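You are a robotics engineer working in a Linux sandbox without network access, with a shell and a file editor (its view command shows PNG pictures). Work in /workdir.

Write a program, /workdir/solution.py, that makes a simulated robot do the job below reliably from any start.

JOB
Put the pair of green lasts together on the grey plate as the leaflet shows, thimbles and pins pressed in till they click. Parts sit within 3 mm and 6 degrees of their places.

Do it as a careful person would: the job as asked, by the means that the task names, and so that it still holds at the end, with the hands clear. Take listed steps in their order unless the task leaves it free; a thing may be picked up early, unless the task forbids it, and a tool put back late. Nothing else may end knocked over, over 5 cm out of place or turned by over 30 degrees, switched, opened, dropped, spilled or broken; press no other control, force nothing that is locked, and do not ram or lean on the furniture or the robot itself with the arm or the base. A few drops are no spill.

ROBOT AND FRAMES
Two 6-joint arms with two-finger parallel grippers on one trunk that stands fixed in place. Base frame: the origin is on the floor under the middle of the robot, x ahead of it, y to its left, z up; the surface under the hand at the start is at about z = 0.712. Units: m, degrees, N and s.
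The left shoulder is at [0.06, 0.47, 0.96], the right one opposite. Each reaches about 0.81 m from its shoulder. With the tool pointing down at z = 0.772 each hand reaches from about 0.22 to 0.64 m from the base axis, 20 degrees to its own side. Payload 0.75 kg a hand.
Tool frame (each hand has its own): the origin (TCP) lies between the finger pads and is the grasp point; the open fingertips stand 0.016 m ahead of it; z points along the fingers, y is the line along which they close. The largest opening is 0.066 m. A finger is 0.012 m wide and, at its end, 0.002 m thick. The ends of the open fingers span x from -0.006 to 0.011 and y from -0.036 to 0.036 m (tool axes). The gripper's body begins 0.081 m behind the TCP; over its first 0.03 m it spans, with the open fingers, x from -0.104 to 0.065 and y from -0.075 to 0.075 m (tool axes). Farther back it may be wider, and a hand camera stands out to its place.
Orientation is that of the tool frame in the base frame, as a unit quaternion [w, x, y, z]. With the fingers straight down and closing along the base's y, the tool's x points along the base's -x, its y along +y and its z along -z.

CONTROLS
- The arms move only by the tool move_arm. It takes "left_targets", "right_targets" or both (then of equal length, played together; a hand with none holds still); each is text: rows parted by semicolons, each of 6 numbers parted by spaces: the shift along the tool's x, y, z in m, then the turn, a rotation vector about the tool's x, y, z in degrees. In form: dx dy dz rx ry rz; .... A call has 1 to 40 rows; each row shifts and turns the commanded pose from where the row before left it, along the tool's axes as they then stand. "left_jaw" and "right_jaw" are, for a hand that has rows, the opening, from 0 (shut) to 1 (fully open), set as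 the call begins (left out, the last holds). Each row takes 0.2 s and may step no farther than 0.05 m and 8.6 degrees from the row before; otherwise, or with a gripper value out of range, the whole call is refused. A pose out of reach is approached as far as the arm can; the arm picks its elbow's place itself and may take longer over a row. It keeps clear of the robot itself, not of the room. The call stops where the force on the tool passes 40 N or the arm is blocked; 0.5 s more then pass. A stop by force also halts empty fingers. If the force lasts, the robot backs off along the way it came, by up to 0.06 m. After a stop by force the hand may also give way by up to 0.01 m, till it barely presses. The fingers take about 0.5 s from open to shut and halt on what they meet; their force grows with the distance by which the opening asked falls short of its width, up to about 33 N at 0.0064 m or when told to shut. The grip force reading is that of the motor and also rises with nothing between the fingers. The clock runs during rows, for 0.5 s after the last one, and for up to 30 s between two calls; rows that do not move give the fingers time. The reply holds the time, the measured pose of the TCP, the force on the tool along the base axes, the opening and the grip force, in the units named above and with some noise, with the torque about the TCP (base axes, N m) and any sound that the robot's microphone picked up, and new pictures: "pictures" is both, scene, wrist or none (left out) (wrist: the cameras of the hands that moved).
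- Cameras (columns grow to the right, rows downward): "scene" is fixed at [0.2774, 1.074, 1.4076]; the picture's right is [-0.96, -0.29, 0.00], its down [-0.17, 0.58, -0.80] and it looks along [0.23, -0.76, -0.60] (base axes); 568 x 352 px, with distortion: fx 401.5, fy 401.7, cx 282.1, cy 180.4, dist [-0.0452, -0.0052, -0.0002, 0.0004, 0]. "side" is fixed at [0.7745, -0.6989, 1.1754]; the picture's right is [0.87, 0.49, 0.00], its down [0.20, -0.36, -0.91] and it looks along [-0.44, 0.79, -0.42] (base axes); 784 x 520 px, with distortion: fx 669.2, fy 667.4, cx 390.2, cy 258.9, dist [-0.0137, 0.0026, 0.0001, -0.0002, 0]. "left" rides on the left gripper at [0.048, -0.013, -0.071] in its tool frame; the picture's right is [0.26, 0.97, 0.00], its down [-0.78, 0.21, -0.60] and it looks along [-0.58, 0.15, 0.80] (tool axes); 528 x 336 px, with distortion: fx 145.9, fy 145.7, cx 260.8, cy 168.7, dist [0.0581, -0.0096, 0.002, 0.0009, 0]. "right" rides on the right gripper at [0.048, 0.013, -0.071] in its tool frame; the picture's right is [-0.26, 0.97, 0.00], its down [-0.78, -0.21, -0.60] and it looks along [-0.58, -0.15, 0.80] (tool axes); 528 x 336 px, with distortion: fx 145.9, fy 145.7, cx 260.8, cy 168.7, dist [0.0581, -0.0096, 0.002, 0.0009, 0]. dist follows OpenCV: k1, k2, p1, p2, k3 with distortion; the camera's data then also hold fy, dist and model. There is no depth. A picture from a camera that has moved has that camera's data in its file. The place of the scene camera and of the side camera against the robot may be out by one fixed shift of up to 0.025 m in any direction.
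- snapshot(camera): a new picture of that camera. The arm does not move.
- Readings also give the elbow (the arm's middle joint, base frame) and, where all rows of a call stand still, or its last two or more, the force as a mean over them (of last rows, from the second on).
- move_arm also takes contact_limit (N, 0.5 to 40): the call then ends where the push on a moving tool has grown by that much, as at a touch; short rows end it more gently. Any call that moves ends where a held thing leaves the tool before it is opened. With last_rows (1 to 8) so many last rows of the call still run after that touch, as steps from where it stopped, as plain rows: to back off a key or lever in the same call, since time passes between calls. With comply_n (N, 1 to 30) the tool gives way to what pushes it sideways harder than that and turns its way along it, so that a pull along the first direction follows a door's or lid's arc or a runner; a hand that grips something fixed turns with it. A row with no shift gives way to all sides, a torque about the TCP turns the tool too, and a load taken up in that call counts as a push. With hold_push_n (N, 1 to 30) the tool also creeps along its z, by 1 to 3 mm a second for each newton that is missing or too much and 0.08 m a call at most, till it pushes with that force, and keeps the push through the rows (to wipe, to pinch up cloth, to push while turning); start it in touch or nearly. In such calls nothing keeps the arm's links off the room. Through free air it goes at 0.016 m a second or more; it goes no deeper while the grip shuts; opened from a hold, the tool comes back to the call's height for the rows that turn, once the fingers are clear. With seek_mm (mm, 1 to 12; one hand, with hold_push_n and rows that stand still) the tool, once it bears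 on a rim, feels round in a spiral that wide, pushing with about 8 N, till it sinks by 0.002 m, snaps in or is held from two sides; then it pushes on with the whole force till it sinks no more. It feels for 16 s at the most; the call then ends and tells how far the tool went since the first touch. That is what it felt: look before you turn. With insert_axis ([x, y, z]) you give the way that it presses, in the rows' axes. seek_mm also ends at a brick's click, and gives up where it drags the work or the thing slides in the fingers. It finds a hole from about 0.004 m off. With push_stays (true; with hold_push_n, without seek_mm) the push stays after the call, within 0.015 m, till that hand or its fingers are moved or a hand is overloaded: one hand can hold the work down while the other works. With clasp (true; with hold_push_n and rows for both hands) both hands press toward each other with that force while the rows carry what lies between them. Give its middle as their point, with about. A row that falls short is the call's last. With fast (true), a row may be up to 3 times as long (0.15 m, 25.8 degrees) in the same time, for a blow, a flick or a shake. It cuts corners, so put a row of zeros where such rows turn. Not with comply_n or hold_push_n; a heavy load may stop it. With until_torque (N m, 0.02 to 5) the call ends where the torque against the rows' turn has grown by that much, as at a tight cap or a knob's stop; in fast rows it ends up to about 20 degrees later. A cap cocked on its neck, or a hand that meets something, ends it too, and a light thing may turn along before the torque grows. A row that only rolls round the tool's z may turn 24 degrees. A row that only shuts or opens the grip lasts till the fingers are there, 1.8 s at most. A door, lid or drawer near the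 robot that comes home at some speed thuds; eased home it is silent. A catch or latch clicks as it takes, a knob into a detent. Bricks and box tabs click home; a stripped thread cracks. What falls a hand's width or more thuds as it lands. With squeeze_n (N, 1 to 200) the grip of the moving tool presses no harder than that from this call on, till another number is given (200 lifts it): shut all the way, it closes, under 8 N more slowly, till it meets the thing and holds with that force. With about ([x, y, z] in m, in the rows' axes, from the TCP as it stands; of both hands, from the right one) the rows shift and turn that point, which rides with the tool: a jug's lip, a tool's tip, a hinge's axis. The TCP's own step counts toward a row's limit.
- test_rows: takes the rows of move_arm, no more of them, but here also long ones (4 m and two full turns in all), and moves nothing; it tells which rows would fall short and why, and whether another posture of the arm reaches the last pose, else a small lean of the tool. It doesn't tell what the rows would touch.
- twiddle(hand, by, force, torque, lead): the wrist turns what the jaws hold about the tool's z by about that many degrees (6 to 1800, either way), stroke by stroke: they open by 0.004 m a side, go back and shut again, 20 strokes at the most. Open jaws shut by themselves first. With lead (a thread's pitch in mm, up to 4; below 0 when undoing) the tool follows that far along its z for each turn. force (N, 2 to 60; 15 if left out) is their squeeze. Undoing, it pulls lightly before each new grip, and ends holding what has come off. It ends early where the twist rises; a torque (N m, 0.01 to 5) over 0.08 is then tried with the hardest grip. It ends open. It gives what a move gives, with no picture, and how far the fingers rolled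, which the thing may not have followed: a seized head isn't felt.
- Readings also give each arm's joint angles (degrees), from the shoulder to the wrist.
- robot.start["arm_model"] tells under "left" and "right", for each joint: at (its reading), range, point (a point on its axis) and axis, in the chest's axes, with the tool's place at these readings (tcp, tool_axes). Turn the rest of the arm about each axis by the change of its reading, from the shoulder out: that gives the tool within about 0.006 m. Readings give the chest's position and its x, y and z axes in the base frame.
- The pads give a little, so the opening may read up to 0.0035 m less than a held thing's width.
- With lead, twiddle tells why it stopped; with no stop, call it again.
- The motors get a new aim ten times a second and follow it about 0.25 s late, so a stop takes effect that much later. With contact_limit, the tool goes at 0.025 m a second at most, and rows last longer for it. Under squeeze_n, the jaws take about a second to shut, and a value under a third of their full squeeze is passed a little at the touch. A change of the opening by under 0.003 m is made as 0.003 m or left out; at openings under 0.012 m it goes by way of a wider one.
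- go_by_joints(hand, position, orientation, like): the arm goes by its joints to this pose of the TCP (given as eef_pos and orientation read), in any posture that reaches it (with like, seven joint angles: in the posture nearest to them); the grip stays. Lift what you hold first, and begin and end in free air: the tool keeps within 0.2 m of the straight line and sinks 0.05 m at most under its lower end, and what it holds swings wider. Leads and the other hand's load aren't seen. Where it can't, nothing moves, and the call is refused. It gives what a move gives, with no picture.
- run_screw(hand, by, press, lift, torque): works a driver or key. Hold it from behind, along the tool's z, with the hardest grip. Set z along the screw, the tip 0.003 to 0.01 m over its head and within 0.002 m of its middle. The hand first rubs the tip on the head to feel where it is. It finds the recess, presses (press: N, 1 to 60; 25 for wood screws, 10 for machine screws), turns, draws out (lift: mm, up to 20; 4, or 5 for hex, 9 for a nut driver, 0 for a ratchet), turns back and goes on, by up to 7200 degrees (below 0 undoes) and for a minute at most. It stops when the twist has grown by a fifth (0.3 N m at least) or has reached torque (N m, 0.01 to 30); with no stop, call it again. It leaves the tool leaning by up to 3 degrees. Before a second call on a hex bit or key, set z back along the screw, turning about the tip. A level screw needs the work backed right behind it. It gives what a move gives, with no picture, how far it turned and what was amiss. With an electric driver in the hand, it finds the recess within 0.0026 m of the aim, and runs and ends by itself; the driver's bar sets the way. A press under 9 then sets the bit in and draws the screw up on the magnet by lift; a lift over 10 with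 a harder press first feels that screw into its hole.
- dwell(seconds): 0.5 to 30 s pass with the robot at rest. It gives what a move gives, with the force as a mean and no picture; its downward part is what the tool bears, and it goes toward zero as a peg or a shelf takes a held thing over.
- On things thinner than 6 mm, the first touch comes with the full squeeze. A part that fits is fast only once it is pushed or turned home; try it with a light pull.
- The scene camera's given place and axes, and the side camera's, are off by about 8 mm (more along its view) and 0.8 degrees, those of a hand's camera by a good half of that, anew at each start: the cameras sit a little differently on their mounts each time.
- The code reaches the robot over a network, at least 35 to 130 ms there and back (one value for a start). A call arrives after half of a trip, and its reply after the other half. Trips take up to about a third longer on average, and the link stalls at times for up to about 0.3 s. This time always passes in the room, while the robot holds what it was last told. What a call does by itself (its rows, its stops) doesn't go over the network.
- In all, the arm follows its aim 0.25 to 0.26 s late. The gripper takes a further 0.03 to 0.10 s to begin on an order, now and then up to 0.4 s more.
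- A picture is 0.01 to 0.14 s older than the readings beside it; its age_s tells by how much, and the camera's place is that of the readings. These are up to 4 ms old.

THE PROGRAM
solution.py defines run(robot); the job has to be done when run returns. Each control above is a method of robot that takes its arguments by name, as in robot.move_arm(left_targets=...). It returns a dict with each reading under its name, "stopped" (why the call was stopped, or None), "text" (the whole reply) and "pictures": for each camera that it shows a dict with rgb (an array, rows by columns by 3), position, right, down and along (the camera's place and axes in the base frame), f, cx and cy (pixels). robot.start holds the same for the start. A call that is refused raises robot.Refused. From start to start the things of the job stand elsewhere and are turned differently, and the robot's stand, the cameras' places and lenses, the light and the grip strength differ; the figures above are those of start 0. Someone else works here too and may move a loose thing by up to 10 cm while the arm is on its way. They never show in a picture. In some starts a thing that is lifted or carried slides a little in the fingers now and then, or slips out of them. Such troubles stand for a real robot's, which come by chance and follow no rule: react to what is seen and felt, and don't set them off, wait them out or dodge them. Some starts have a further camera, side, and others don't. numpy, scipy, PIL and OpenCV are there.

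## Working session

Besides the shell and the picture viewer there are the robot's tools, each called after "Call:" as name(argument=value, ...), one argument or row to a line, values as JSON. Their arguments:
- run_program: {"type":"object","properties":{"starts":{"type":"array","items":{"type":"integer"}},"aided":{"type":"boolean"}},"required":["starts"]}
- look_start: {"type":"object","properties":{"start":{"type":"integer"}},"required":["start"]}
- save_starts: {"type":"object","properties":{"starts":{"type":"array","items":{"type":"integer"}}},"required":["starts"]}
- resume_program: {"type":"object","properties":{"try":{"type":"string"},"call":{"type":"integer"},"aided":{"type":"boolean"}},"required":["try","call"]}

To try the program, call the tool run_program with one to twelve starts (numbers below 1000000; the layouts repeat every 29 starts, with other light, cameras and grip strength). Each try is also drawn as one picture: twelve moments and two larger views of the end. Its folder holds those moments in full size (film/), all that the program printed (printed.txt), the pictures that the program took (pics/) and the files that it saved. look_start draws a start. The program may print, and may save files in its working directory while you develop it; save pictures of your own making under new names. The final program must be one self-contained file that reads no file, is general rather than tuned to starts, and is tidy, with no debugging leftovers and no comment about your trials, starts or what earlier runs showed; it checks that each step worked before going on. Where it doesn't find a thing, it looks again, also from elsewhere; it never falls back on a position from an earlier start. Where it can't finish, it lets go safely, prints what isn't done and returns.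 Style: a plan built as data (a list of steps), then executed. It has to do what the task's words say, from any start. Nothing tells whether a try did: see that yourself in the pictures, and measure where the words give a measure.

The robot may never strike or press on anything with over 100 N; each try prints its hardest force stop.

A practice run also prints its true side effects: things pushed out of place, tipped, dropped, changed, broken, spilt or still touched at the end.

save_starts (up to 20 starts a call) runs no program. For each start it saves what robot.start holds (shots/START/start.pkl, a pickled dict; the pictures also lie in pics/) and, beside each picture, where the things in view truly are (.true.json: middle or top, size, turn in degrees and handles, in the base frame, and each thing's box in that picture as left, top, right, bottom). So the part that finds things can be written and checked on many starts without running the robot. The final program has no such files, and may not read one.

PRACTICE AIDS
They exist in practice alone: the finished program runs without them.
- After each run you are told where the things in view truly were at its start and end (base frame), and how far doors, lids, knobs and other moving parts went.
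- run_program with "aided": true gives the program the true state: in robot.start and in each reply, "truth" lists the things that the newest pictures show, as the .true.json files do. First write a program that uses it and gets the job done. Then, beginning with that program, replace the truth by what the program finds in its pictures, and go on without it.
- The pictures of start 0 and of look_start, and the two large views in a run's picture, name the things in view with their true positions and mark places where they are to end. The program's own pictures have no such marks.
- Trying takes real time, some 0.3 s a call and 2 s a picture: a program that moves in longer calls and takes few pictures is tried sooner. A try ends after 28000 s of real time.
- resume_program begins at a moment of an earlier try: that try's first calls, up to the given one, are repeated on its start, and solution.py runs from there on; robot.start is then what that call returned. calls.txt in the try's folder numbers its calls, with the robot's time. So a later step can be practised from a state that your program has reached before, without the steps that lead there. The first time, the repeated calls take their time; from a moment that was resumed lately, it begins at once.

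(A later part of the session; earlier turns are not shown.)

```bash
cd /workdir && cat src/45_hand.py src/50_things.py
```

```text
# ---------------------------------------------------------------- the hand's shape

WIDEST = 0.066
HAND_BOXES = [((-22, 36), (-75, 75), (-110, -81)), ((-111, -60), (-22, 22), (-135, -95)),
              ((44, 66), (-25, 25), (-90, -70)), ((-50, 50), (-45, 45), (-170, -125))]
WRIST = unit(NORMAL_DRAWS[:250, :3]) * 0.06 - LINKS[5]
HAND_BODY = np.concatenate([np.stack(np.meshgrid(*[np.linspace(a, b, (b - a) // 13 + 2) for a, b in spans]), -1).reshape(-1, 3) * MM
                            for spans in HAND_BOXES] + [WRIST])


def hand_points(opening):
    """Points all over the hand, in the tool's frame."""
    rings = finger_rings(opening, [16.45, 13, 9, 4, -2, -10, -19, -29, -40, -50, -57, -68])
    finger = np.linspace(rings, np.roll(rings, 1, 1), 3, endpoint=False).reshape(-1, 3) * MM
    return np.r_[finger, finger * [1, -1, 1], HAND_BODY]


def fingers_mesh(opening):
    """Both fingers, with only those edges that are straight on the real ones."""
    finger = loft(finger_rings(opening, [-48, -12, 16.45]), "dark")
    x, _, z = finger.points[finger.edges[:, :2]].mean(1).T / MM
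    finger.edges = finger.edges[(z > -47) & ((z > -11) | (x < 0))]
    return finger + finger.mirrored()


def mask_fingers(view, tool, opening):
    rings = finger_rings(opening, np.linspace(-68, 16.45, 26)) * MM
    covered = np.zeros_like(view.free)
    for sign in (1, -1):
        pixels = view.pixels(carry(tool, rings * [1, sign, 1])).round().astype(np.int32)
        for near, far in zip(pixels, pixels[1:]):
            cv2.fillConvexPoly(covered, cv2.convexHull(np.r_[near, far]), 1)
    covered[int(0.8 * len(covered)):] = 1
    view.free[cv2.dilate(covered, np.ones((5, 5))) > 0] = 0
    view.slopes.clear()


# ---------------------------------------------------------------- moving an arm

OFFSET_DOUBT = np.diag([1.5, 1.5, 1.5, 2.0, 2.0, 2.0]) ** 2
SLACK_DOUBT = np.diag([0.1, 0.12, 0.15, 0.2, 0.2, 0.2]) ** 2
# How far a joint's aim runs ahead of the joint, going up and going down: degrees, and degrees per N m of load.
LAG = np.array([[0.14, 0.25, 0.15, 0.08, 0.17, 0.1], [-0.19, -0.65, -0.7, -0.03, -0.25, -0.17]])
LAG_PER_LOAD = np.array([[0, -0.065, 0, 0, -0.3, 0], [0, -0.245, 0, 0, -0.3, 0]])
STIFFNESS, LIGHT_TOUCH = 950.0, 3.5


class Setback(Exception):
    """Something did not go as planned."""


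def require(condition, complaint):
    if not condition:
        raise Setback(complaint)


class Arm:
    """One arm, with its calibration; all poses are those of the true tool, not of its readings."""

    def __init__(self, robot, side, belief):
        self.robot, self.side, self.held, self.grasp, self.parked = robot, side, None, None, False
        self.joints = self.aim = read_joints(robot.start, side)
        self.offsets = Estimate(belief, np.zeros(6), OFFSET_DOUBT)
        self.slack = Estimate(belief, np.zeros(6), SLACK_DOUBT)
        mount = inverse(read_tool(robot.start, side)) @ read_camera(robot.start["pictures"][side])
        self.mount = Estimate(belief, mount, spread(4, 0.4))
        self.extra_lag, self.push, self.snaps, self.tints = np.zeros((2, 6)), 0.0, 0, []
        self.home = pose((0.27, 0.36 * SIGN[side], 1.0), about("y", 180))
        self.read(robot.start)

    @property
    def angles(self):
        return self.joints + self.offsets.value + self.slack.value

    @property
    def tool(self):
        return chain(self.side, self.angles)[0]

    @property
    def camera(self):
        return self.tool @ self.mount.value

    def bulk(self, opening=None):
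        """Points of the hand and of what it holds, in the tool's frame."""
        points = hand_points(self.opening if opening is None else opening)
        return np.r_[points, carry(self.held.pose.value, self.held.kind.mesh.points)] if self.held else points

    def effects(self, point):
        """How errors in the joints move a point that rides with the tool."""
        tool, jacobian, _ = chain(self.side, self.angles)
        return [(estimate, lever(point - tool[:3, 3]) @ jacobian) for estimate in (self.offsets, self.slack)]

    def read(self, reply):
        joints = read_joints(reply, self.side)
        keep = np.exp(-np.abs(joints - self.joints).sum() / 150)
        self.slack.value = self.slack.value * keep
        self.slack.loosen(SLACK_DOUBT * (1 - keep ** 2), keep)
        self.joints, self.opening, self.reply = joints, reply[self.side + "_opening"], reply
        self.snaps += any(word in str(reply.get("heard")) for word in ("snap", "click"))

    def command(self, control, **arguments):
        try:
            self.read(getattr(self.robot, control)(**arguments))
        except self.robot.Refused as refusal:
            raise Setback(f"the {self.side} arm has refused a move: {refusal}") from None
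        if self.reply["stopped"]:
            self.aim, self.push = self.joints, 0.0
            raise Setback(f"the {self.side} arm was stopped: {self.reply['stopped']}")

    def picture(self):
        self.send([], still=1, pictures="wrist")
        picture = self.reply["pictures"][self.side]
        pixels = picture["rgb"][:120:3, ::3].reshape(-1, 3).astype(float)
        pixels = pixels[(pixels.max(1) < 250) & (np.ptp(pixels, axis=1) < 0.3 * pixels.max(1))]
        if len(pixels) > 100 and len(self.tints) < 12:
            self.tints.append(np.median(pixels[pixels.sum(1) >= np.median(pixels.sum(1))], 0))
        tint = np.mean(self.tints or [np.ones(3)], 0)
        return View(picture, self.camera, tint.mean() / tint)

    def lags(self, joints):
        return LAG + LAG_PER_LOAD * chain(self.side, joints)[2] + self.extra_lag

    def send(self, aims, opening=None, still=0, **options):
        """Commands the arm through a list of joint aims."""
        poses, last = [chain(self.side, self.aim)[0]], self.aim
        for aim in aims:
            change = step_to(poses[-1], chain(self.side, aim)[0])
            count = max(np.linalg.norm(change[:3]) / 0.035, np.linalg.norm(change[3:]) / DEG / 7, np.abs(aim - last).max() / 7)
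            poses += [chain(self.side, between)[0] for between in np.linspace(last, aim, int(count) + 2)[1:]]
            last = aim
        steps = [inverse(a) @ b for a, b in zip(poses, poses[1:])] + [np.eye(4)] * still
        rows = [" ".join(f"{v:.7f}" for v in np.r_[step[:3, 3], turn_vector(step[:3, :3]) / DEG]) for step in steps]
        if opening is not None:
            options[self.side + "_jaw"] = float(np.clip(opening / WIDEST, 0, 1))
        for first in range(0, len(rows), 40):
            self.command("move_arm", **{self.side + "_targets": "; ".join(rows[first:first + 40])}, **options)
        self.aim = last
        require("leant on" not in self.reply["text"] or not aims, f"the {self.side} arm has touched something")

    def follow(self, path, opening=None, push=0.0):
        """Moves through true joint angles, each joint's aim leading it by what its friction takes, and by a push."""
        aims, start = [], self.joints
        here, lead, way, self.push = start, self.aim - start - self.push, np.zeros(6), push
        for angles in path:
            goal = angles - self.angles + start
            way = np.where(np.abs(goal - here) > 0.05, np.sign(goal - here), 0)
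            rising, falling = self.lags(goal)
            usual = np.where(way > 0, rising, falling)
            usual = np.where((lead - usual) * way > 0, (lead + usual) / 2, usual) if len(path) == 1 else usual
            wanted = np.where(way == 0, lead, usual)
            if np.abs(wanted - lead).max() > 0.6:
                aims.append(here + wanted + push)
            aims.append(goal + wanted + push)
            here, lead = goal, wanted
        self.send(aims, opening, still=int(np.abs(here - start).max() > 3))
        return way

    def step(self, miss, point):
        """Makes a small move through free air, and learns the joints' friction from it.

        Shoulder and elbow are spared where turning them back would spoil more than it mends.
        """
        start, effect = self.joints, levers(self.side, self.angles, point)
        rising, falling = self.lags(start) - (self.aim - start - self.push)

        def harm(change):
            risk = 0.22 * np.where(change > 0, rising, falling) * (np.abs(change) > 0.05) * np.linalg.norm(effect, axis=0)
            return np.linalg.norm(np.r_[effect @ change - miss * MISS_WEIGHTS, risk])

        change = min((resolve(self.side, self.angles, miss, point, still) for still in ((), (1,), (2,), (1, 2))), key=harm)
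        way = self.follow([self.angles + change])
        surplus = self.aim - self.joints - self.lags(self.joints)
        self.extra_lag += 0.15 * np.clip(surplus, -0.6, 0.6) * [way > 0, way < 0] * (np.abs(self.joints - start) > 0.03)

    def miss(self, tool, point=np.zeros(3)):
        """The step that a point of the tool still has to make to a pose."""
        return step_to(self.tool @ pose(point), tool @ pose(point))

    def settle(self, tool, point, across, along, tries):
        for _ in range(tries):
            miss = self.miss(tool, point)
            if np.hypot(*miss[:2]) < across and abs(miss[2]) < along and np.linalg.norm(miss[3:]) < 1.5 * DEG:
                break
            self.step(miss, point)

    def glide(self, tool, point, force, guided=0.0, stride=2.4 * MM):
        """Goes up or down to a pose in short steps, and returns how far from it it was held up.

        It stops at a light touch, but over the last `guided` of the way it pushes with up to `force`. A snap ends it.
        """
        way, snaps, push, idle = np.sign(self.miss(tool, point)[2]), self.snaps, 0.0, 0.0
        for _ in range(70):
            miss = self.miss(tool, point)
            left, length = miss[2] * way, np.clip(miss[2] * way, 1.2 * MM, stride)
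            if left < 0.6 * MM or self.snaps > snaps:
                break
            upright = resolve(self.side, self.angles, np.r_[UP * way * length, 0, 0, 0], point)
            sideways = resolve(self.side, self.angles, miss * [1, 1, 0, 1, 1, 1] * (0.6 if left < guided else 1), point)
            # The shoulder must not turn back, or its friction would take up the push.
            share = 0.6 / max(-sideways[1] / upright[1], 0.6)
            lifts = chain(self.side, self.angles)[1][2]
            self.follow([self.angles + upright + share * sideways], push=way * push * lifts / (lifts @ lifts))
            lost = length - (left - self.miss(tool, point)[2] * way)
            load, felt = (push - idle + lost) * STIFFNESS, -way * self.reply[self.side + "_ft_force"][2] - 2
            if lost > 0.7 * length and max(min(load, felt), load - 7) > (force if left < guided else LIGHT_TOUCH):
                break
            push = max(push + np.clip(lost - 0.3 * length, -5 * MM, 2 * MM), 0)
            idle = push if lost < 0.5 * length and left > guided else idle
        if np.any(self.push):
            self.follow([self.angles])
        return max(self.miss(tool, point)[2] * way, 0)

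    def go_straight(self, tool):
        self.follow(line(self.side, self.angles, tool, 0.008))

    def approach(self, tool, point):
        """Lines up above a pose and goes down to it."""
        self.settle(shifted(tool, -UP * self.miss(tool, point)[2]), point, 1.5 * MM, 3 * MM, 3)
        self.go_straight(tool)

    def rise(self, height):
        self.go_straight(shifted(self.tool, UP * height))

    def grip(self, opening):
        self.send([], opening, still=3)

    def go_home(self):
        """Goes to the resting pose by the joints, which also makes the aim exactly known."""
        aim = joints_for(self.side, self.home)
        like = np.insert(aim * np.where([1, 0, 0, 1, 0, 1], -SIGN[self.side], 1), 2, 0)
        self.command("go_by_joints", hand=self.side, position=self.home[:3, 3].tolist(), orientation=[0, 0, 1, 0], like=like.tolist())
        self.aim, self.parked = aim, True


# ---------------------------------------------------------------- the things of the job

DOWN = about("y", 180)


def at(x=0.0, y=0.0, z=0.0, yaw=0.0):
    """A level pose given in mm."""
    return flat(x * MM, y * MM, yaw, z * MM)


def lying(height, tilt):
    return pose((0, 0, height * MM), about("y", tilt))


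class Kind:
    """A shape, with the pose in which it lies on the bench, or `stands` in its rack.

    It looks the same in so many `turns` about its z, and nearly so in so many `flips` about the vertical.
    """

    def __init__(self, mesh, lies=at(), stands=None, turns=1, flips=2, grey=False):
        self.mesh, self.lies, self.stands, self.flips, self.grey = mesh, lies, stands, flips, grey
        self.middle = (mesh.points.min(0) + mesh.points.max(0)) / 2
        self.radius = np.linalg.norm(mesh.points - self.middle, axis=1).max()
        self.spins = [at(yaw=360 * k / turns) for k in range(turns)]

    def aligned(self, frame, like):
        """A pose turned about its z toward another, as far as that makes no difference."""
        yaw, pitch = heading((inverse(frame) @ like)[:3, 0]), 360 / len(self.spins)
        return frame @ at(yaw=yaw if len(self.spins) > 2 else round(yaw / pitch) * pitch)

    def lookalikes(self, frame):
        """The poses of a resting thing that are easily taken for the given one."""
        middle = pose(carry(frame, self.middle))
        return [middle @ at(yaw=360 * k / self.flips) @ inverse(middle) @ frame for k in range(self.flips)]


PLATE = Kind(plate_mesh(border=False))
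HEEL = Kind(heel_mesh(), flips=4, grey=True)
BODY = {"left": Kind(body_mesh()), "right": Kind(body_mesh().mirrored())}
BLOCK = {"left": Kind(block_mesh()), "right": Kind(block_mesh().mirrored())}
GREEN = (*BODY.values(), *BLOCK.values())
THIMBLE = Kind(thimble_mesh(), lying(6.7, 85.3), turns=36, grey=True)
PIN = Kind(pin_mesh(), lying(6.1, 85), at(z=47.5), turns=24, flips=1)
TIE = Kind(tie_mesh(), None, at(z=26), turns=2, flips=1)
RACK = Kind(rack_mesh(), turns=2, flips=1)
REST = Kind(box(55, 13, 22, "brass").plain(), turns=2, flips=1)


class Thing:
    """A thing on the bench or in a hand; while held, its pose counts in the tool's frame."""

    def __init__(self, belief, name, kind):
        self.name, self.kind = name, kind
        self.pose = Estimate(belief, np.eye(4), spread(1, 1))
        self.known = self.checked = self.measured = self.seated = self.fallen = False
        self.holder = self.origin = None

    @property
    def frame(self):
        return self.holder.tool @ self.pose.value if self.holder else self.pose.value

    @property
    def middle(self):
        return carry(self.frame, self.kind.middle)

    @property
    def points(self):
        return carry(self.frame, self.kind.mesh.points)

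    @property
    def stands(self):
        """Whether it is upright with its pegs in holes."""
        return self.kind.stands is not None and self.frame[2, 2] > 0.9

    def put(self, frame, doubt):
        self.pose.reset(frame, doubt)
        self.known, self.holder = True, None

    def attach(self, arm):
        back = np.kron(np.eye(2), arm.tool[:3, :3].T)
        terms = [(self.pose, back)] + [(estimate, -back @ effect) for estimate, effect in arm.effects(self.frame[:3, 3])]
        self.pose.recast(inverse(arm.tool) @ self.frame, terms)
        self.holder, arm.held, self.seated, self.fallen = arm, self, False, False

    def detach(self):
        arm = self.holder
        self.pose.recast(self.frame, [(self.pose, np.kron(np.eye(2), arm.tool[:3, :3]))] + arm.effects(self.frame[:3, 3]))
        self.holder = arm.held = None


def loose_doubt(mm, degrees):
    """The doubt of a thing that may have slid and turned on what it stands on."""
    return spread([mm, mm, 0.1], [0.1, 0.1, degrees])


# ---------------------------------------------------------------- free space

STAND_FRONT, STAND_TOP = 0.18, 0.836
CLUTTER_HEIGHT = 0.07


class Terrain:
    """The heights of everything on the bench, widened by various margins.

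    Beyond the things that were seen, clutter is feared; it counts in the two widest maps only.
    """

    LOW, CELL, SHAPE = np.array([0.0, -0.9]), 2 * MM, (450, 900)

    def __init__(self, things, cleared):
        heights = np.full(self.SHAPE, TABLE, np.float32)
        heights[:int(STAND_FRONT / self.CELL) + 1] = STAND_TOP
        for thing in things:
            faces = thing.points[thing.kind.mesh.faces[thing.kind.mesh.solid]]
            tops, layer = faces[..., 2].max(1), np.zeros_like(heights)
            for k in np.argsort(tops):
                cv2.fillConvexPoly(layer, self.cells(faces[k])[:, ::-1].copy(), float(tops[k]))
            heights = np.maximum(heights, layer)
        clutter = TABLE + np.clip(1.5 * (self.outside(np.r_[cleared, cleared * [0, 1, 1]]) - 0.025), 0, CLUTTER_HEIGHT)
        feared = np.maximum(heights, clutter)
        self.near, self.close, self.wide, self.far = (cv2.dilate(layer, cv2.getStructuringElement(cv2.MORPH_ELLIPSE, (n, n)))
                                                      for layer, n in ((heights, 3), (heights, 5), (feared, 11), (feared, 25)))

    def outside(self, points):
        """How far each cell lies outside the hull of some points."""
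        cells = np.ones(self.SHAPE, np.uint8)
        if len(points):
            cv2.fillConvexPoly(cells, cv2.convexHull(self.cells(points)[:, ::-1].copy()), 0)
        return np.minimum(cv2.distanceTransform(cells, cv2.DIST_L2, 3), 500) * self.CELL

    def cells(self, points):
        return np.clip(((points[..., :2] - self.LOW) / self.CELL).round(), 0, np.array(self.SHAPE) - 1).astype(np.int32)

    def height(self, points):
        return self.near[tuple(self.cells(points).T)]

    def gaps(self, points, heights):
        """How far each point is above one of the height maps."""
        return points[:, 2] - heights[tuple(self.cells(points).T)]

    def climb(self, points):
        """How far a set of points has to rise to travel safely."""
        return max(0.022 - self.gaps(points, self.far).min(), TABLE + CLUTTER_HEIGHT + 0.015 - points[:, 2].min(), 0)
```

```bash
cd /workdir && cat src/60_bench.py src/65_survey.py
```

```text
# ---------------------------------------------------------------- travelling and looking

def attitude(toward, lean, yaw):
    """A tool that points down, turned by `yaw`, with its fingers tipped by `lean` toward a heading."""
    return about("z", toward) @ about("y", -lean) @ about("z", yaw - toward) @ DOWN


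def route(arm, tool, bulk, terrain):
    """Joint angles straight up, across above everything, and straight down to a pose."""
    end = joints_for(arm.side, tool, 0)
    require(end is not None, f"the {arm.side} arm cannot reach a pose")

    def column(angles):
        foot = chain(arm.side, angles)[0]
        rise = terrain.climb(carry(foot, bulk))
        return [angles] + (line(arm.side, angles, shifted(foot, UP * rise), 0.02) if rise else [])

    up, down = column(arm.angles), column(end)[::-1]
    span = np.abs(down[0] - up[-1])
    across = np.linspace(up[-1], down[0], int(span[:3].max() / 3 + span.max() / 12) + 3)
    lifts = np.zeros(len(across))
    for k, angles in enumerate(across[1:-1], 1):
        while lifts[k] < 25 and terrain.climb(carry(chain(arm.side, angles - [0, lifts[k], 0, 0, 0, 0])[0], bulk)) > 2 * MM:
            lifts[k] += 0.5
    across[1:-1, 1] -= np.maximum.reduce([lifts[:-2], lifts[1:-1], lifts[2:]])
    return up[1:], list(across[1:]), down[1:]


def vantage(arm, target, distance, rotation, terrain):
    """The pose in which a hand's camera sees a point beside the fingers, or None if the arm cannot take it."""
    eye = target - distance * rotation @ about("y", -4)[:, 2]
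    tool = pose(eye - rotation @ arm.mount.value[:3, 3], rotation)
    if joints_for(arm.side, tool, 6) is not None and terrain.gaps(carry(tool, arm.bulk()), terrain.wide).min() > 0.015:
        return tool
    return None


class Bench:
    """Both arms and all the things."""

    def __init__(self, robot):
        self.belief = Belief()
        self.arms = {side: Arm(robot, side, self.belief) for side in SIGN}
        kinds = {"plate": PLATE, "rack": RACK, "tie": TIE, "rest": REST}
        for side in SIGN:
            kinds.update({f"{side} body": BODY[side], f"{side} block": BLOCK[side], f"{side} heel plate": HEEL,
                          f"{side} thimble": THIMBLE, f"{side} pin": PIN})
        self.things = {name: Thing(self.belief, name, kind) for name, kind in kinds.items()}
        self.plate, self.cleared, self.duds = self.things["plate"], np.zeros((0, 3)), []
        self.worker = self.arms["left"]

    def standing(self):
        return [thing for thing in self.things.values() if thing.known and not thing.holder]

    def nearest(self, point):
        return self.arms["left" if point[1] > 0 else "right"]

    def other(self, arm):
        return self.arms["right" if arm.side == "left" else "left"]

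    def clear(self, thing):
        """Notes that the bench is free of clutter as far as a thing that was surely seen."""
        self.cleared, thing.checked = np.r_[self.cleared, thing.points[::5]], True

    def terrain(self, without=None):
        return Terrain([thing for thing in self.standing() if thing is not without], self.cleared)

    def drive(self, arm, tool, opening=None, descend=True):
        up, across, down = route(arm, tool, np.r_[arm.bulk(), arm.bulk(opening)], self.terrain())
        arm.parked = False
        if opening is not None and len(up) > 1:
            arm.follow(up)
            up = []
        arm.follow(up + across + down * descend, opening)

    def park(self, arm):
        if not arm.parked:
            self.drive(arm, arm.home)
            arm.go_home()

    def travel(self, arm, tool, opening=None, descend=True):
        """Takes one arm to a pose, or to the travelling height above it, with the other arm out of its way."""
        self.park(self.other(arm))
        self.worker = arm
        self.drive(arm, tool, opening, descend)

    def assist(self, arm, target):
        """Brings the other hand's camera, if it can come, to see a point under this hand from the side."""
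        helper, terrain, options = self.other(arm), self.terrain(), []
        if not helper.parked:
            return
        hand = KDTree(np.concatenate([carry(arm.tool, hand_points(arm.opening)) + UP * h for h in (-0.025, 0, 0.025)]))
        for distance, lean, aside, yaw in itertools.product((0.14, 0.17, 0.2, 0.23), (35, 45, 55, 65), range(-75, 76, 15),
                                                            (0, 60, -60, 120, -120, 180)):
            toward = heading(target - shoulder(helper.side)) + aside
            rotation = attitude(toward, lean, toward + yaw)
            merit = (0.6 + abs(rotation[:, 2] @ arm.tool[:3, 1])) * np.sin(lean * DEG) / (distance + 0.05) - abs(yaw) / 600
            options.append((merit, distance, rotation))
        for _, distance, rotation in sorted(options, key=lambda option: -option[0]):
            tool = vantage(helper, target, distance, rotation, terrain)
            if tool is None:
                continue
            ray = np.linspace(target, carry(tool, helper.mount.value[:3, 3]), 16)[4:]
            if hand.query(ray)[0].min() < 0.015 or terrain.gaps(ray, terrain.near).min() < 5 * MM:
                continue
            path = sum(route(helper, tool, helper.bulk(WIDEST), terrain), [])[::-1]
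            if all(hand.query(carry(chain(helper.side, angles)[0], helper.bulk(WIDEST)))[0].min() > 0.035 for angles in path):
                return self.drive(helper, tool, WIDEST)

    def viewpoint(self, arm, target, distance, yaw=None, lean=0, aside=0):
        """A pose, as near as can be to the one asked, from which a hand's camera sees a point."""
        toward, terrain = heading(target - shoulder(arm.side)), self.terrain()
        yaw = toward if yaw is None else yaw
        for further, more, spin in itertools.product((0, 0.025, 0.05, 0.08), (0, 8, 16, 24, 32, 40, 50, -10, -20),
                                                     (0, 30, -30, 60, -60, 180)):
            tool = vantage(arm, target, distance + further, attitude(toward + aside * (more < 20), lean + more, yaw + spin), terrain)
            if tool is not None:
                return tool
        return None

    def aim_at(self, arm, target, distance, yaw=0, lean=0, aside=0):
        """Turns a camera on a point, and tells whether it could; the turn of the tool counts from the arm's direction."""
        tool = self.viewpoint(arm, target, distance, heading(target - shoulder(arm.side)) + yaw, lean, aside)
        if tool is not None:
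            self.travel(arm, tool, WIDEST)
        return tool is not None

    def photograph(self, arm):
        view, other = arm.picture(), self.other(arm)
        if arm.opening > 0.06 and np.trace(arm.mount.doubt[:3, :3]) > (0.4 * MM) ** 2:
            self.sight_fingers(view, arm)
        mask_fingers(view, arm.tool, arm.opening)
        if not other.parked:
            fingers = fingers_mesh(other.opening)
            view.screens = [carry(other.tool, fingers.points)[fingers.triangles]]
        return view

    def look(self, arm, target=None, leeway=None):
        """Takes a picture and learns from every known thing in it; returns the view and the fit of the target."""
        view = self.photograph(arm)
        things = [thing for thing in self.things.values() if thing.known and thing.checked and thing.kind is not REST]
        for thing in things:
            if thing is not self.plate and not thing.holder:
                thing.pose.loosen(loose_doubt(0.25, 0.25 * MM / thing.kind.radius / DEG))
        order = sorted(things, key=lambda thing: (thing.holder not in (None, arm), thing is not target, -thing.kind.radius))
        fits = {thing: self.sight(view, arm, thing, leeway=leeway if thing is target else None) for thing in order}
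        return view, fits.get(target)

    def sight_fingers(self, view, arm):
        """Learns where the camera sits on the hand from where it sees the fingers."""
        tool = arm.tool
        rates = self.belief.rates([(arm.mount, -lever(tool[:3, 3] - view.camera[:3, 3]) @ np.kron(np.eye(2), tool[:3, :3]))])
        doubt = rates @ self.belief.doubt @ rates.T + spread(0.3, 0.3)
        fit = Fit(view, fingers_mesh(arm.opening), tool, doubt, blurs=(14, 12, 10, 8, 6, 5, 4, 3, 2, 1.4, 1, 0.7))
        if fit.quality > 0.6:
            self.belief.learn(rates, doubt, step_to(tool, fit.frame), fit.doubt)
            view.camera = arm.camera

    def around(self, view, thing):
        """A copy of a view that knows which other things may be seen before or behind a thing."""
        view = copy.copy(view)
        for other in self.things.values():
            if other.known and other is not thing:
                rays = np.array([thing.middle, other.middle]) - view.camera[:3, 3]
                reach = np.arcsin(np.minimum([thing.kind.radius, other.kind.radius] / np.linalg.norm(rays, axis=1), 1))
                if angle(*rays) < reach.sum() / DEG:
                    triangles = [other.points[other.kind.mesh.triangles]]
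                    view.screens, view.greenery = view.screens + triangles, view.greenery + triangles * (other.kind in GREEN)
        return view

    def sight(self, view, arm, thing, hints=(), leeway=None):
        """Fits one thing to a fresh view, and learns from it if the fit is sound.

        The further doubt `leeway` is granted only if the thing then fits clearly better. Otherwise a thing
        in the camera's own hand looks as it did before, and teaches nothing.
        """
        frame, ray = thing.frame, thing.middle - view.camera[:3, 3]
        place, distance = frame[:3, 3], np.linalg.norm(ray)
        if distance > 0.26 + thing.kind.radius * 1.5 or not view.shows(thing.points[::3]).any():
            return None
        terms = [(arm.mount, -lever(place - view.camera[:3, 3]) @ np.kron(np.eye(2), arm.tool[:3, :3]))]
        terms += [(estimate, -effect) for estimate, effect in arm.effects(place)]
        if thing.holder:
            terms += [(thing.pose, np.kron(np.eye(2), thing.holder.tool[:3, :3]))] + thing.holder.effects(place)
        else:
            terms += [(thing.pose, np.eye(6))]
        rates = self.belief.rates(terms)
        blur = 0.002 * distance / thing.kind.radius
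        doubt = rates @ self.belief.doubt @ rates.T + spread(1.2 * distance, blur / DEG)
        doubt[:3, :3] += np.outer(ray, ray) * blur ** 2
        fit = best_fit(self.around(view, thing), thing.kind.mesh, frame, doubt, hints)
        if leeway is not None:
            axes = rates[:, thing.pose.slot]
            moved = best_fit(self.around(view, thing), thing.kind.mesh, frame, doubt + axes @ leeway @ axes.T)
            if moved.sound and min(moved.worth - fit.worth, moved.quality - fit.quality) > 0.07:
                thing.pose.loosen(leeway)
                return self.sight(view, arm, thing, [moved.frame])
        if fit.sound and (leeway is None or thing.holder is not arm):
            self.belief.learn(rates, doubt, step_to(frame, fit.frame), fit.doubt)
            view.camera = arm.camera
        return fit


# ---------------------------------------------------------------- surveying the bench

OVERVIEWS = [(0.40, 0.02), (0.33, 0.05), (0.48, 0.05), (0.40, 0.2), (0.36, -0.12)]
# Views of the plate for calibration: distance, turn of the tool, lean, and the lean's direction.
CALIBRATION_VIEWS = [(0.24, 70, 15, 0), (0.2, 0, 32, 50), (0.2, -80, 32, -50), (0.18, -150, 15, 0), (0.17, 150, 35, 0)]
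CLOSE_VIEWS = [(50, 25, 50), (-20, 5, 0)]
SWEEPS = {"left": (0.04, 0.115, 0.19, 0.265, 0.33), "right": (0.04, 0.115, 0.19, 0.265, 0.34, 0.41, 0.47)}


def find_plate(bench, arm):
    """Looks for the plate from high up, from one place after another."""
    plate, bordered = bench.plate, plate_mesh(border=True)
    for x, y in [plate.frame[:2, 3]] * plate.known + [(x, y * SIGN[arm.side]) for x, y in OVERVIEWS]:
        tool = bench.viewpoint(arm, np.array([x, y, TABLE]), 0.33, yaw=0)
        if tool is None:
            continue
        bench.travel(arm, tool, WIDEST)
        view = bench.photograph(arm)
        guesses = Chart([view], (0.2, -0.35), (0.7, 0.35), 4 * MM).candidates(bordered, PLATE.lies, 3)
        fit = max((best_fit(view, bordered, guess @ at(yaw=yaw), spread([5, 5, 10], 3))
                   for _, guess in guesses for yaw in (0, 90, 180, 270)), key=lambda fit: fit.worth)
        if fit.weakest > 0.5 and fit.worth > 0.6:
            if not plate.known:
                plate.put(flat(*fit.frame[:2, 3], heading(fit.frame[:, 0])), loose_doubt(30, 8))
            fit = bench.sight(view, arm, plate, [fit.frame])
            if fit and fit.sound:
                plate.checked = True
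                return
    raise Setback("the plate is not in sight")


def views_of(bench, arm, target, ways):
    """Pictures of a point, each taken at a distance, a turn of the tool, a lean, and a direction of that lean."""
    return [bench.look(arm)[0] for way in ways if bench.aim_at(arm, target, *way)]


def sweep(bench, arm):
    """Overlapping pictures of the bench, from the plate outward on the arm's own side."""
    views, sign = [], SIGN[arm.side]
    for offset in SWEEPS[arm.side]:
        tool = bench.viewpoint(arm, bench.plate.frame[:3, 3] + [0, sign * offset, 0], 0.22, -90 * sign)
        if tool is not None:
            bench.travel(arm, tool, WIDEST)
            views.append(bench.look(arm)[0])
    return views


def colourfulness(view, kind, frame):
    """How far from grey the picture is where a thing would be."""
    points = carry(frame, kind.middle + 0.6 * (kind.mesh.points - kind.middle))
    colours = view.sample(view.rgb, view.pixels(points)[None])[0]
    return np.median(np.ptp(colours, axis=1) / (colours.max(1) + 25))


def appraise(views, kind, guess, doubt=loose_doubt(3, 10)):
    """How well a thing at about a guessed pose fits the nearest views, and its better pose."""
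    middle, marks, jitter, later = carry(guess, kind.middle), [], spread(0.8, 0.3), doubt / 5
    views = [view for view in views if view.shows(carry(guess, kind.mesh.points)).mean() > 0.7]
    for view in sorted(views, key=lambda view: np.linalg.norm(view.camera[:3, 3] - middle))[:5 if kind.grey else 3]:
        fit = best_fit(view, kind.mesh, guess, doubt + jitter)
        if fit.count:
            tinge = kind.grey * max(colourfulness(view, kind, fit.frame) - 0.13, 0)
            marks.append(fit.quality - 0.003 * fit.surprise - tinge)
        if fit.sound:
            guess = nudged(guess, doubt @ np.linalg.solve(doubt + jitter, step_to(guess, fit.frame)))
            doubt = later
    return (sum(marks) + 0.12) / (len(marks) + 0.3), guess


def identify(bench, views, thing, rest, low, high):
    """Puts a thing where it most likely rests within a stretch of the bench, or leaves it unknown."""
    kind, thing.known, thing.checked, small = thing.kind, False, False, thing.kind.radius < 0.035
    views = [view.without([other.points for other in bench.standing()]) for view in views]
    terrain, found = bench.terrain(), [(0.55, None)]
    chart = Chart(views, low, high, 1.5 * MM if small else 3 * MM)
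    guesses = [(score, guess) for score, guess in chart.candidates(kind.mesh, rest, 30)
               if terrain.height(carry(guess, kind.middle)) < TABLE + MM
               and all(np.linalg.norm(guess[:2, 3] - dud) > 0.015 for dud in bench.duds)]
    for score, guess in guesses[:14 if small else 3]:
        found += [(mark + 0.7 * score, frame) for mark, frame in (appraise(views, kind, g) for g in kind.lookalikes(guess))]
    frame = max(found, key=lambda pair: pair[0])[1]
    if frame is not None:
        thing.put(frame, loose_doubt(2, 4))


def find_pin(bench, views, pin):
    """Puts a pin in whichever hole of the rack shows one that is not spoken for."""
    rack, pin.known = bench.things["rack"], False
    holes = [rack.frame @ at(x) @ PIN.stands for x in RACK_HOLES] * rack.known
    others = [thing.frame[:3, 3] for thing in bench.standing() if thing.kind is PIN]
    found = [appraise(views, PIN, hole) for hole in holes if all(np.linalg.norm(hole[:3, 3] - o) > 0.015 for o in others)]
    mark, frame = max(found + [(0.5, None)], key=lambda pair: pair[0])
    if frame is not None:
        pin.put(frame, spread([1.5, 1.5, 0.3], 1.5))


def seek(bench, views, thing, low, high):
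    """Searches a stretch of the bench for a thing, and for what it stands on."""
    if thing.kind is PIN:
        find_pin(bench, views, thing)
        if not thing.known and thing.fallen:
            identify(bench, views, thing, PIN.lies, low, high)
    elif thing.kind is TIE:
        bench.things["rest"].known = False
        identify(bench, views, thing, TIE.stands, low, high)
        if thing.known:
            bench.things["rest"].put(thing.frame @ inverse(TIE.stands), loose_doubt(1, 1))
    else:
        identify(bench, views, thing, thing.kind.lies, low, high)


def stretch(bench, side=None):
    """The corners of the part of the bench where the parts lie, or of one side of it."""
    x, y = bench.plate.frame[:2, 3]
    return (x - 0.17, y - 0.53 * (side != "left")), (x + 0.17, y + 0.39 * (side != "right"))


def survey(bench, plate, attempt):
    """Calibrates both arms on the plate and finds all parts."""
    views = []
    for arm in bench.arms.values():
        arm.go_home()
    for arm in bench.arms.values():
        find_plate(bench, arm)
        views_of(bench, arm, plate.middle, CALIBRATION_VIEWS)
        views += sweep(bench, arm)
    plate.pose.observe(plate.frame, spread(0.02, 0.01))
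    bench.clear(plate)
    for thing in sorted(bench.things.values(), key=lambda thing: (thing.kind.grey, -thing.kind.radius)):
        if thing.kind not in (PLATE, REST):
            seek(bench, views, thing, *stretch(bench, thing.name.split()[0] if thing.kind in GREEN else None))
            if thing.known and not thing.kind.grey:
                bench.clear(thing)
    for kind in (HEEL, THIMBLE, PIN):
        left, right = (thing for thing in bench.things.values() if thing.kind is kind)
        if left.known and right.known and left.middle[1] < right.middle[1]:
            left.pose, right.pose = right.pose, left.pose
            left.checked, right.checked = right.checked, left.checked
    return True


def inspect(bench, thing):
    """Looks at a resting thing closely from two sides, and tells whether it is there."""
    kind, thing.checked = thing.kind, False
    views = views_of(bench, bench.nearest(thing.middle), thing.middle, [(0.11 + kind.radius, *way) for way in CLOSE_VIEWS])
    views = [bench.around(view, thing) for view in views]
    doubt = loose_doubt(3, 10) + spread([0, 0, 2.5], [5, 5, 0]) * thing.fallen
    mark, frame = max((appraise(views, kind, frame, doubt) for frame in kind.lookalikes(thing.frame)), key=lambda pair: pair[0])
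    say(f"     inspect {thing.name} mark {mark:.2f} at {np.round(frame[:3, 3] / MM)}")
    thing.known = mark > 0.55 + 0.1 * thing.fallen
    if thing.known:
        thing.put(frame, loose_doubt(2, 3) + spread([0, 0, 1], [2, 2, 0]) * thing.fallen)
        bench.clear(thing)
    return thing.known


def locate(bench, thing):
    """Makes sure where a loose thing is; if it is not where it was, searches around there and then everywhere."""
    was = thing.middle if thing.known else None
    if thing.known and inspect(bench, thing):
        return
    bench.duds = []
    for nearby in (True, False)[was is None:]:
        if nearby:
            arm, spot = bench.nearest(was), np.r_[was[:2], TABLE]
            views = sum((views_of(bench, arm, spot + [0, dy, 0], [(0.2, 90 * np.sign(dy))]) for dy in (-0.07, 0, 0.07)), [])
            corners = was[:2] - 0.14, was[:2] + 0.14
        else:
            views, corners = sum((sweep(bench, arm) for arm in bench.arms.values()), []), stretch(bench)
        if thing.kind is PIN:
            seek(bench, views, bench.things["rack"], *corners)
        for _ in range(2 if nearby else 5):
            seek(bench, views, thing, *corners)
            if not thing.known:
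                break
            bench.duds.append(thing.frame[:2, 3])
            if inspect(bench, thing):
                return
    raise Setback(f"the {thing.name} is not in sight")
```

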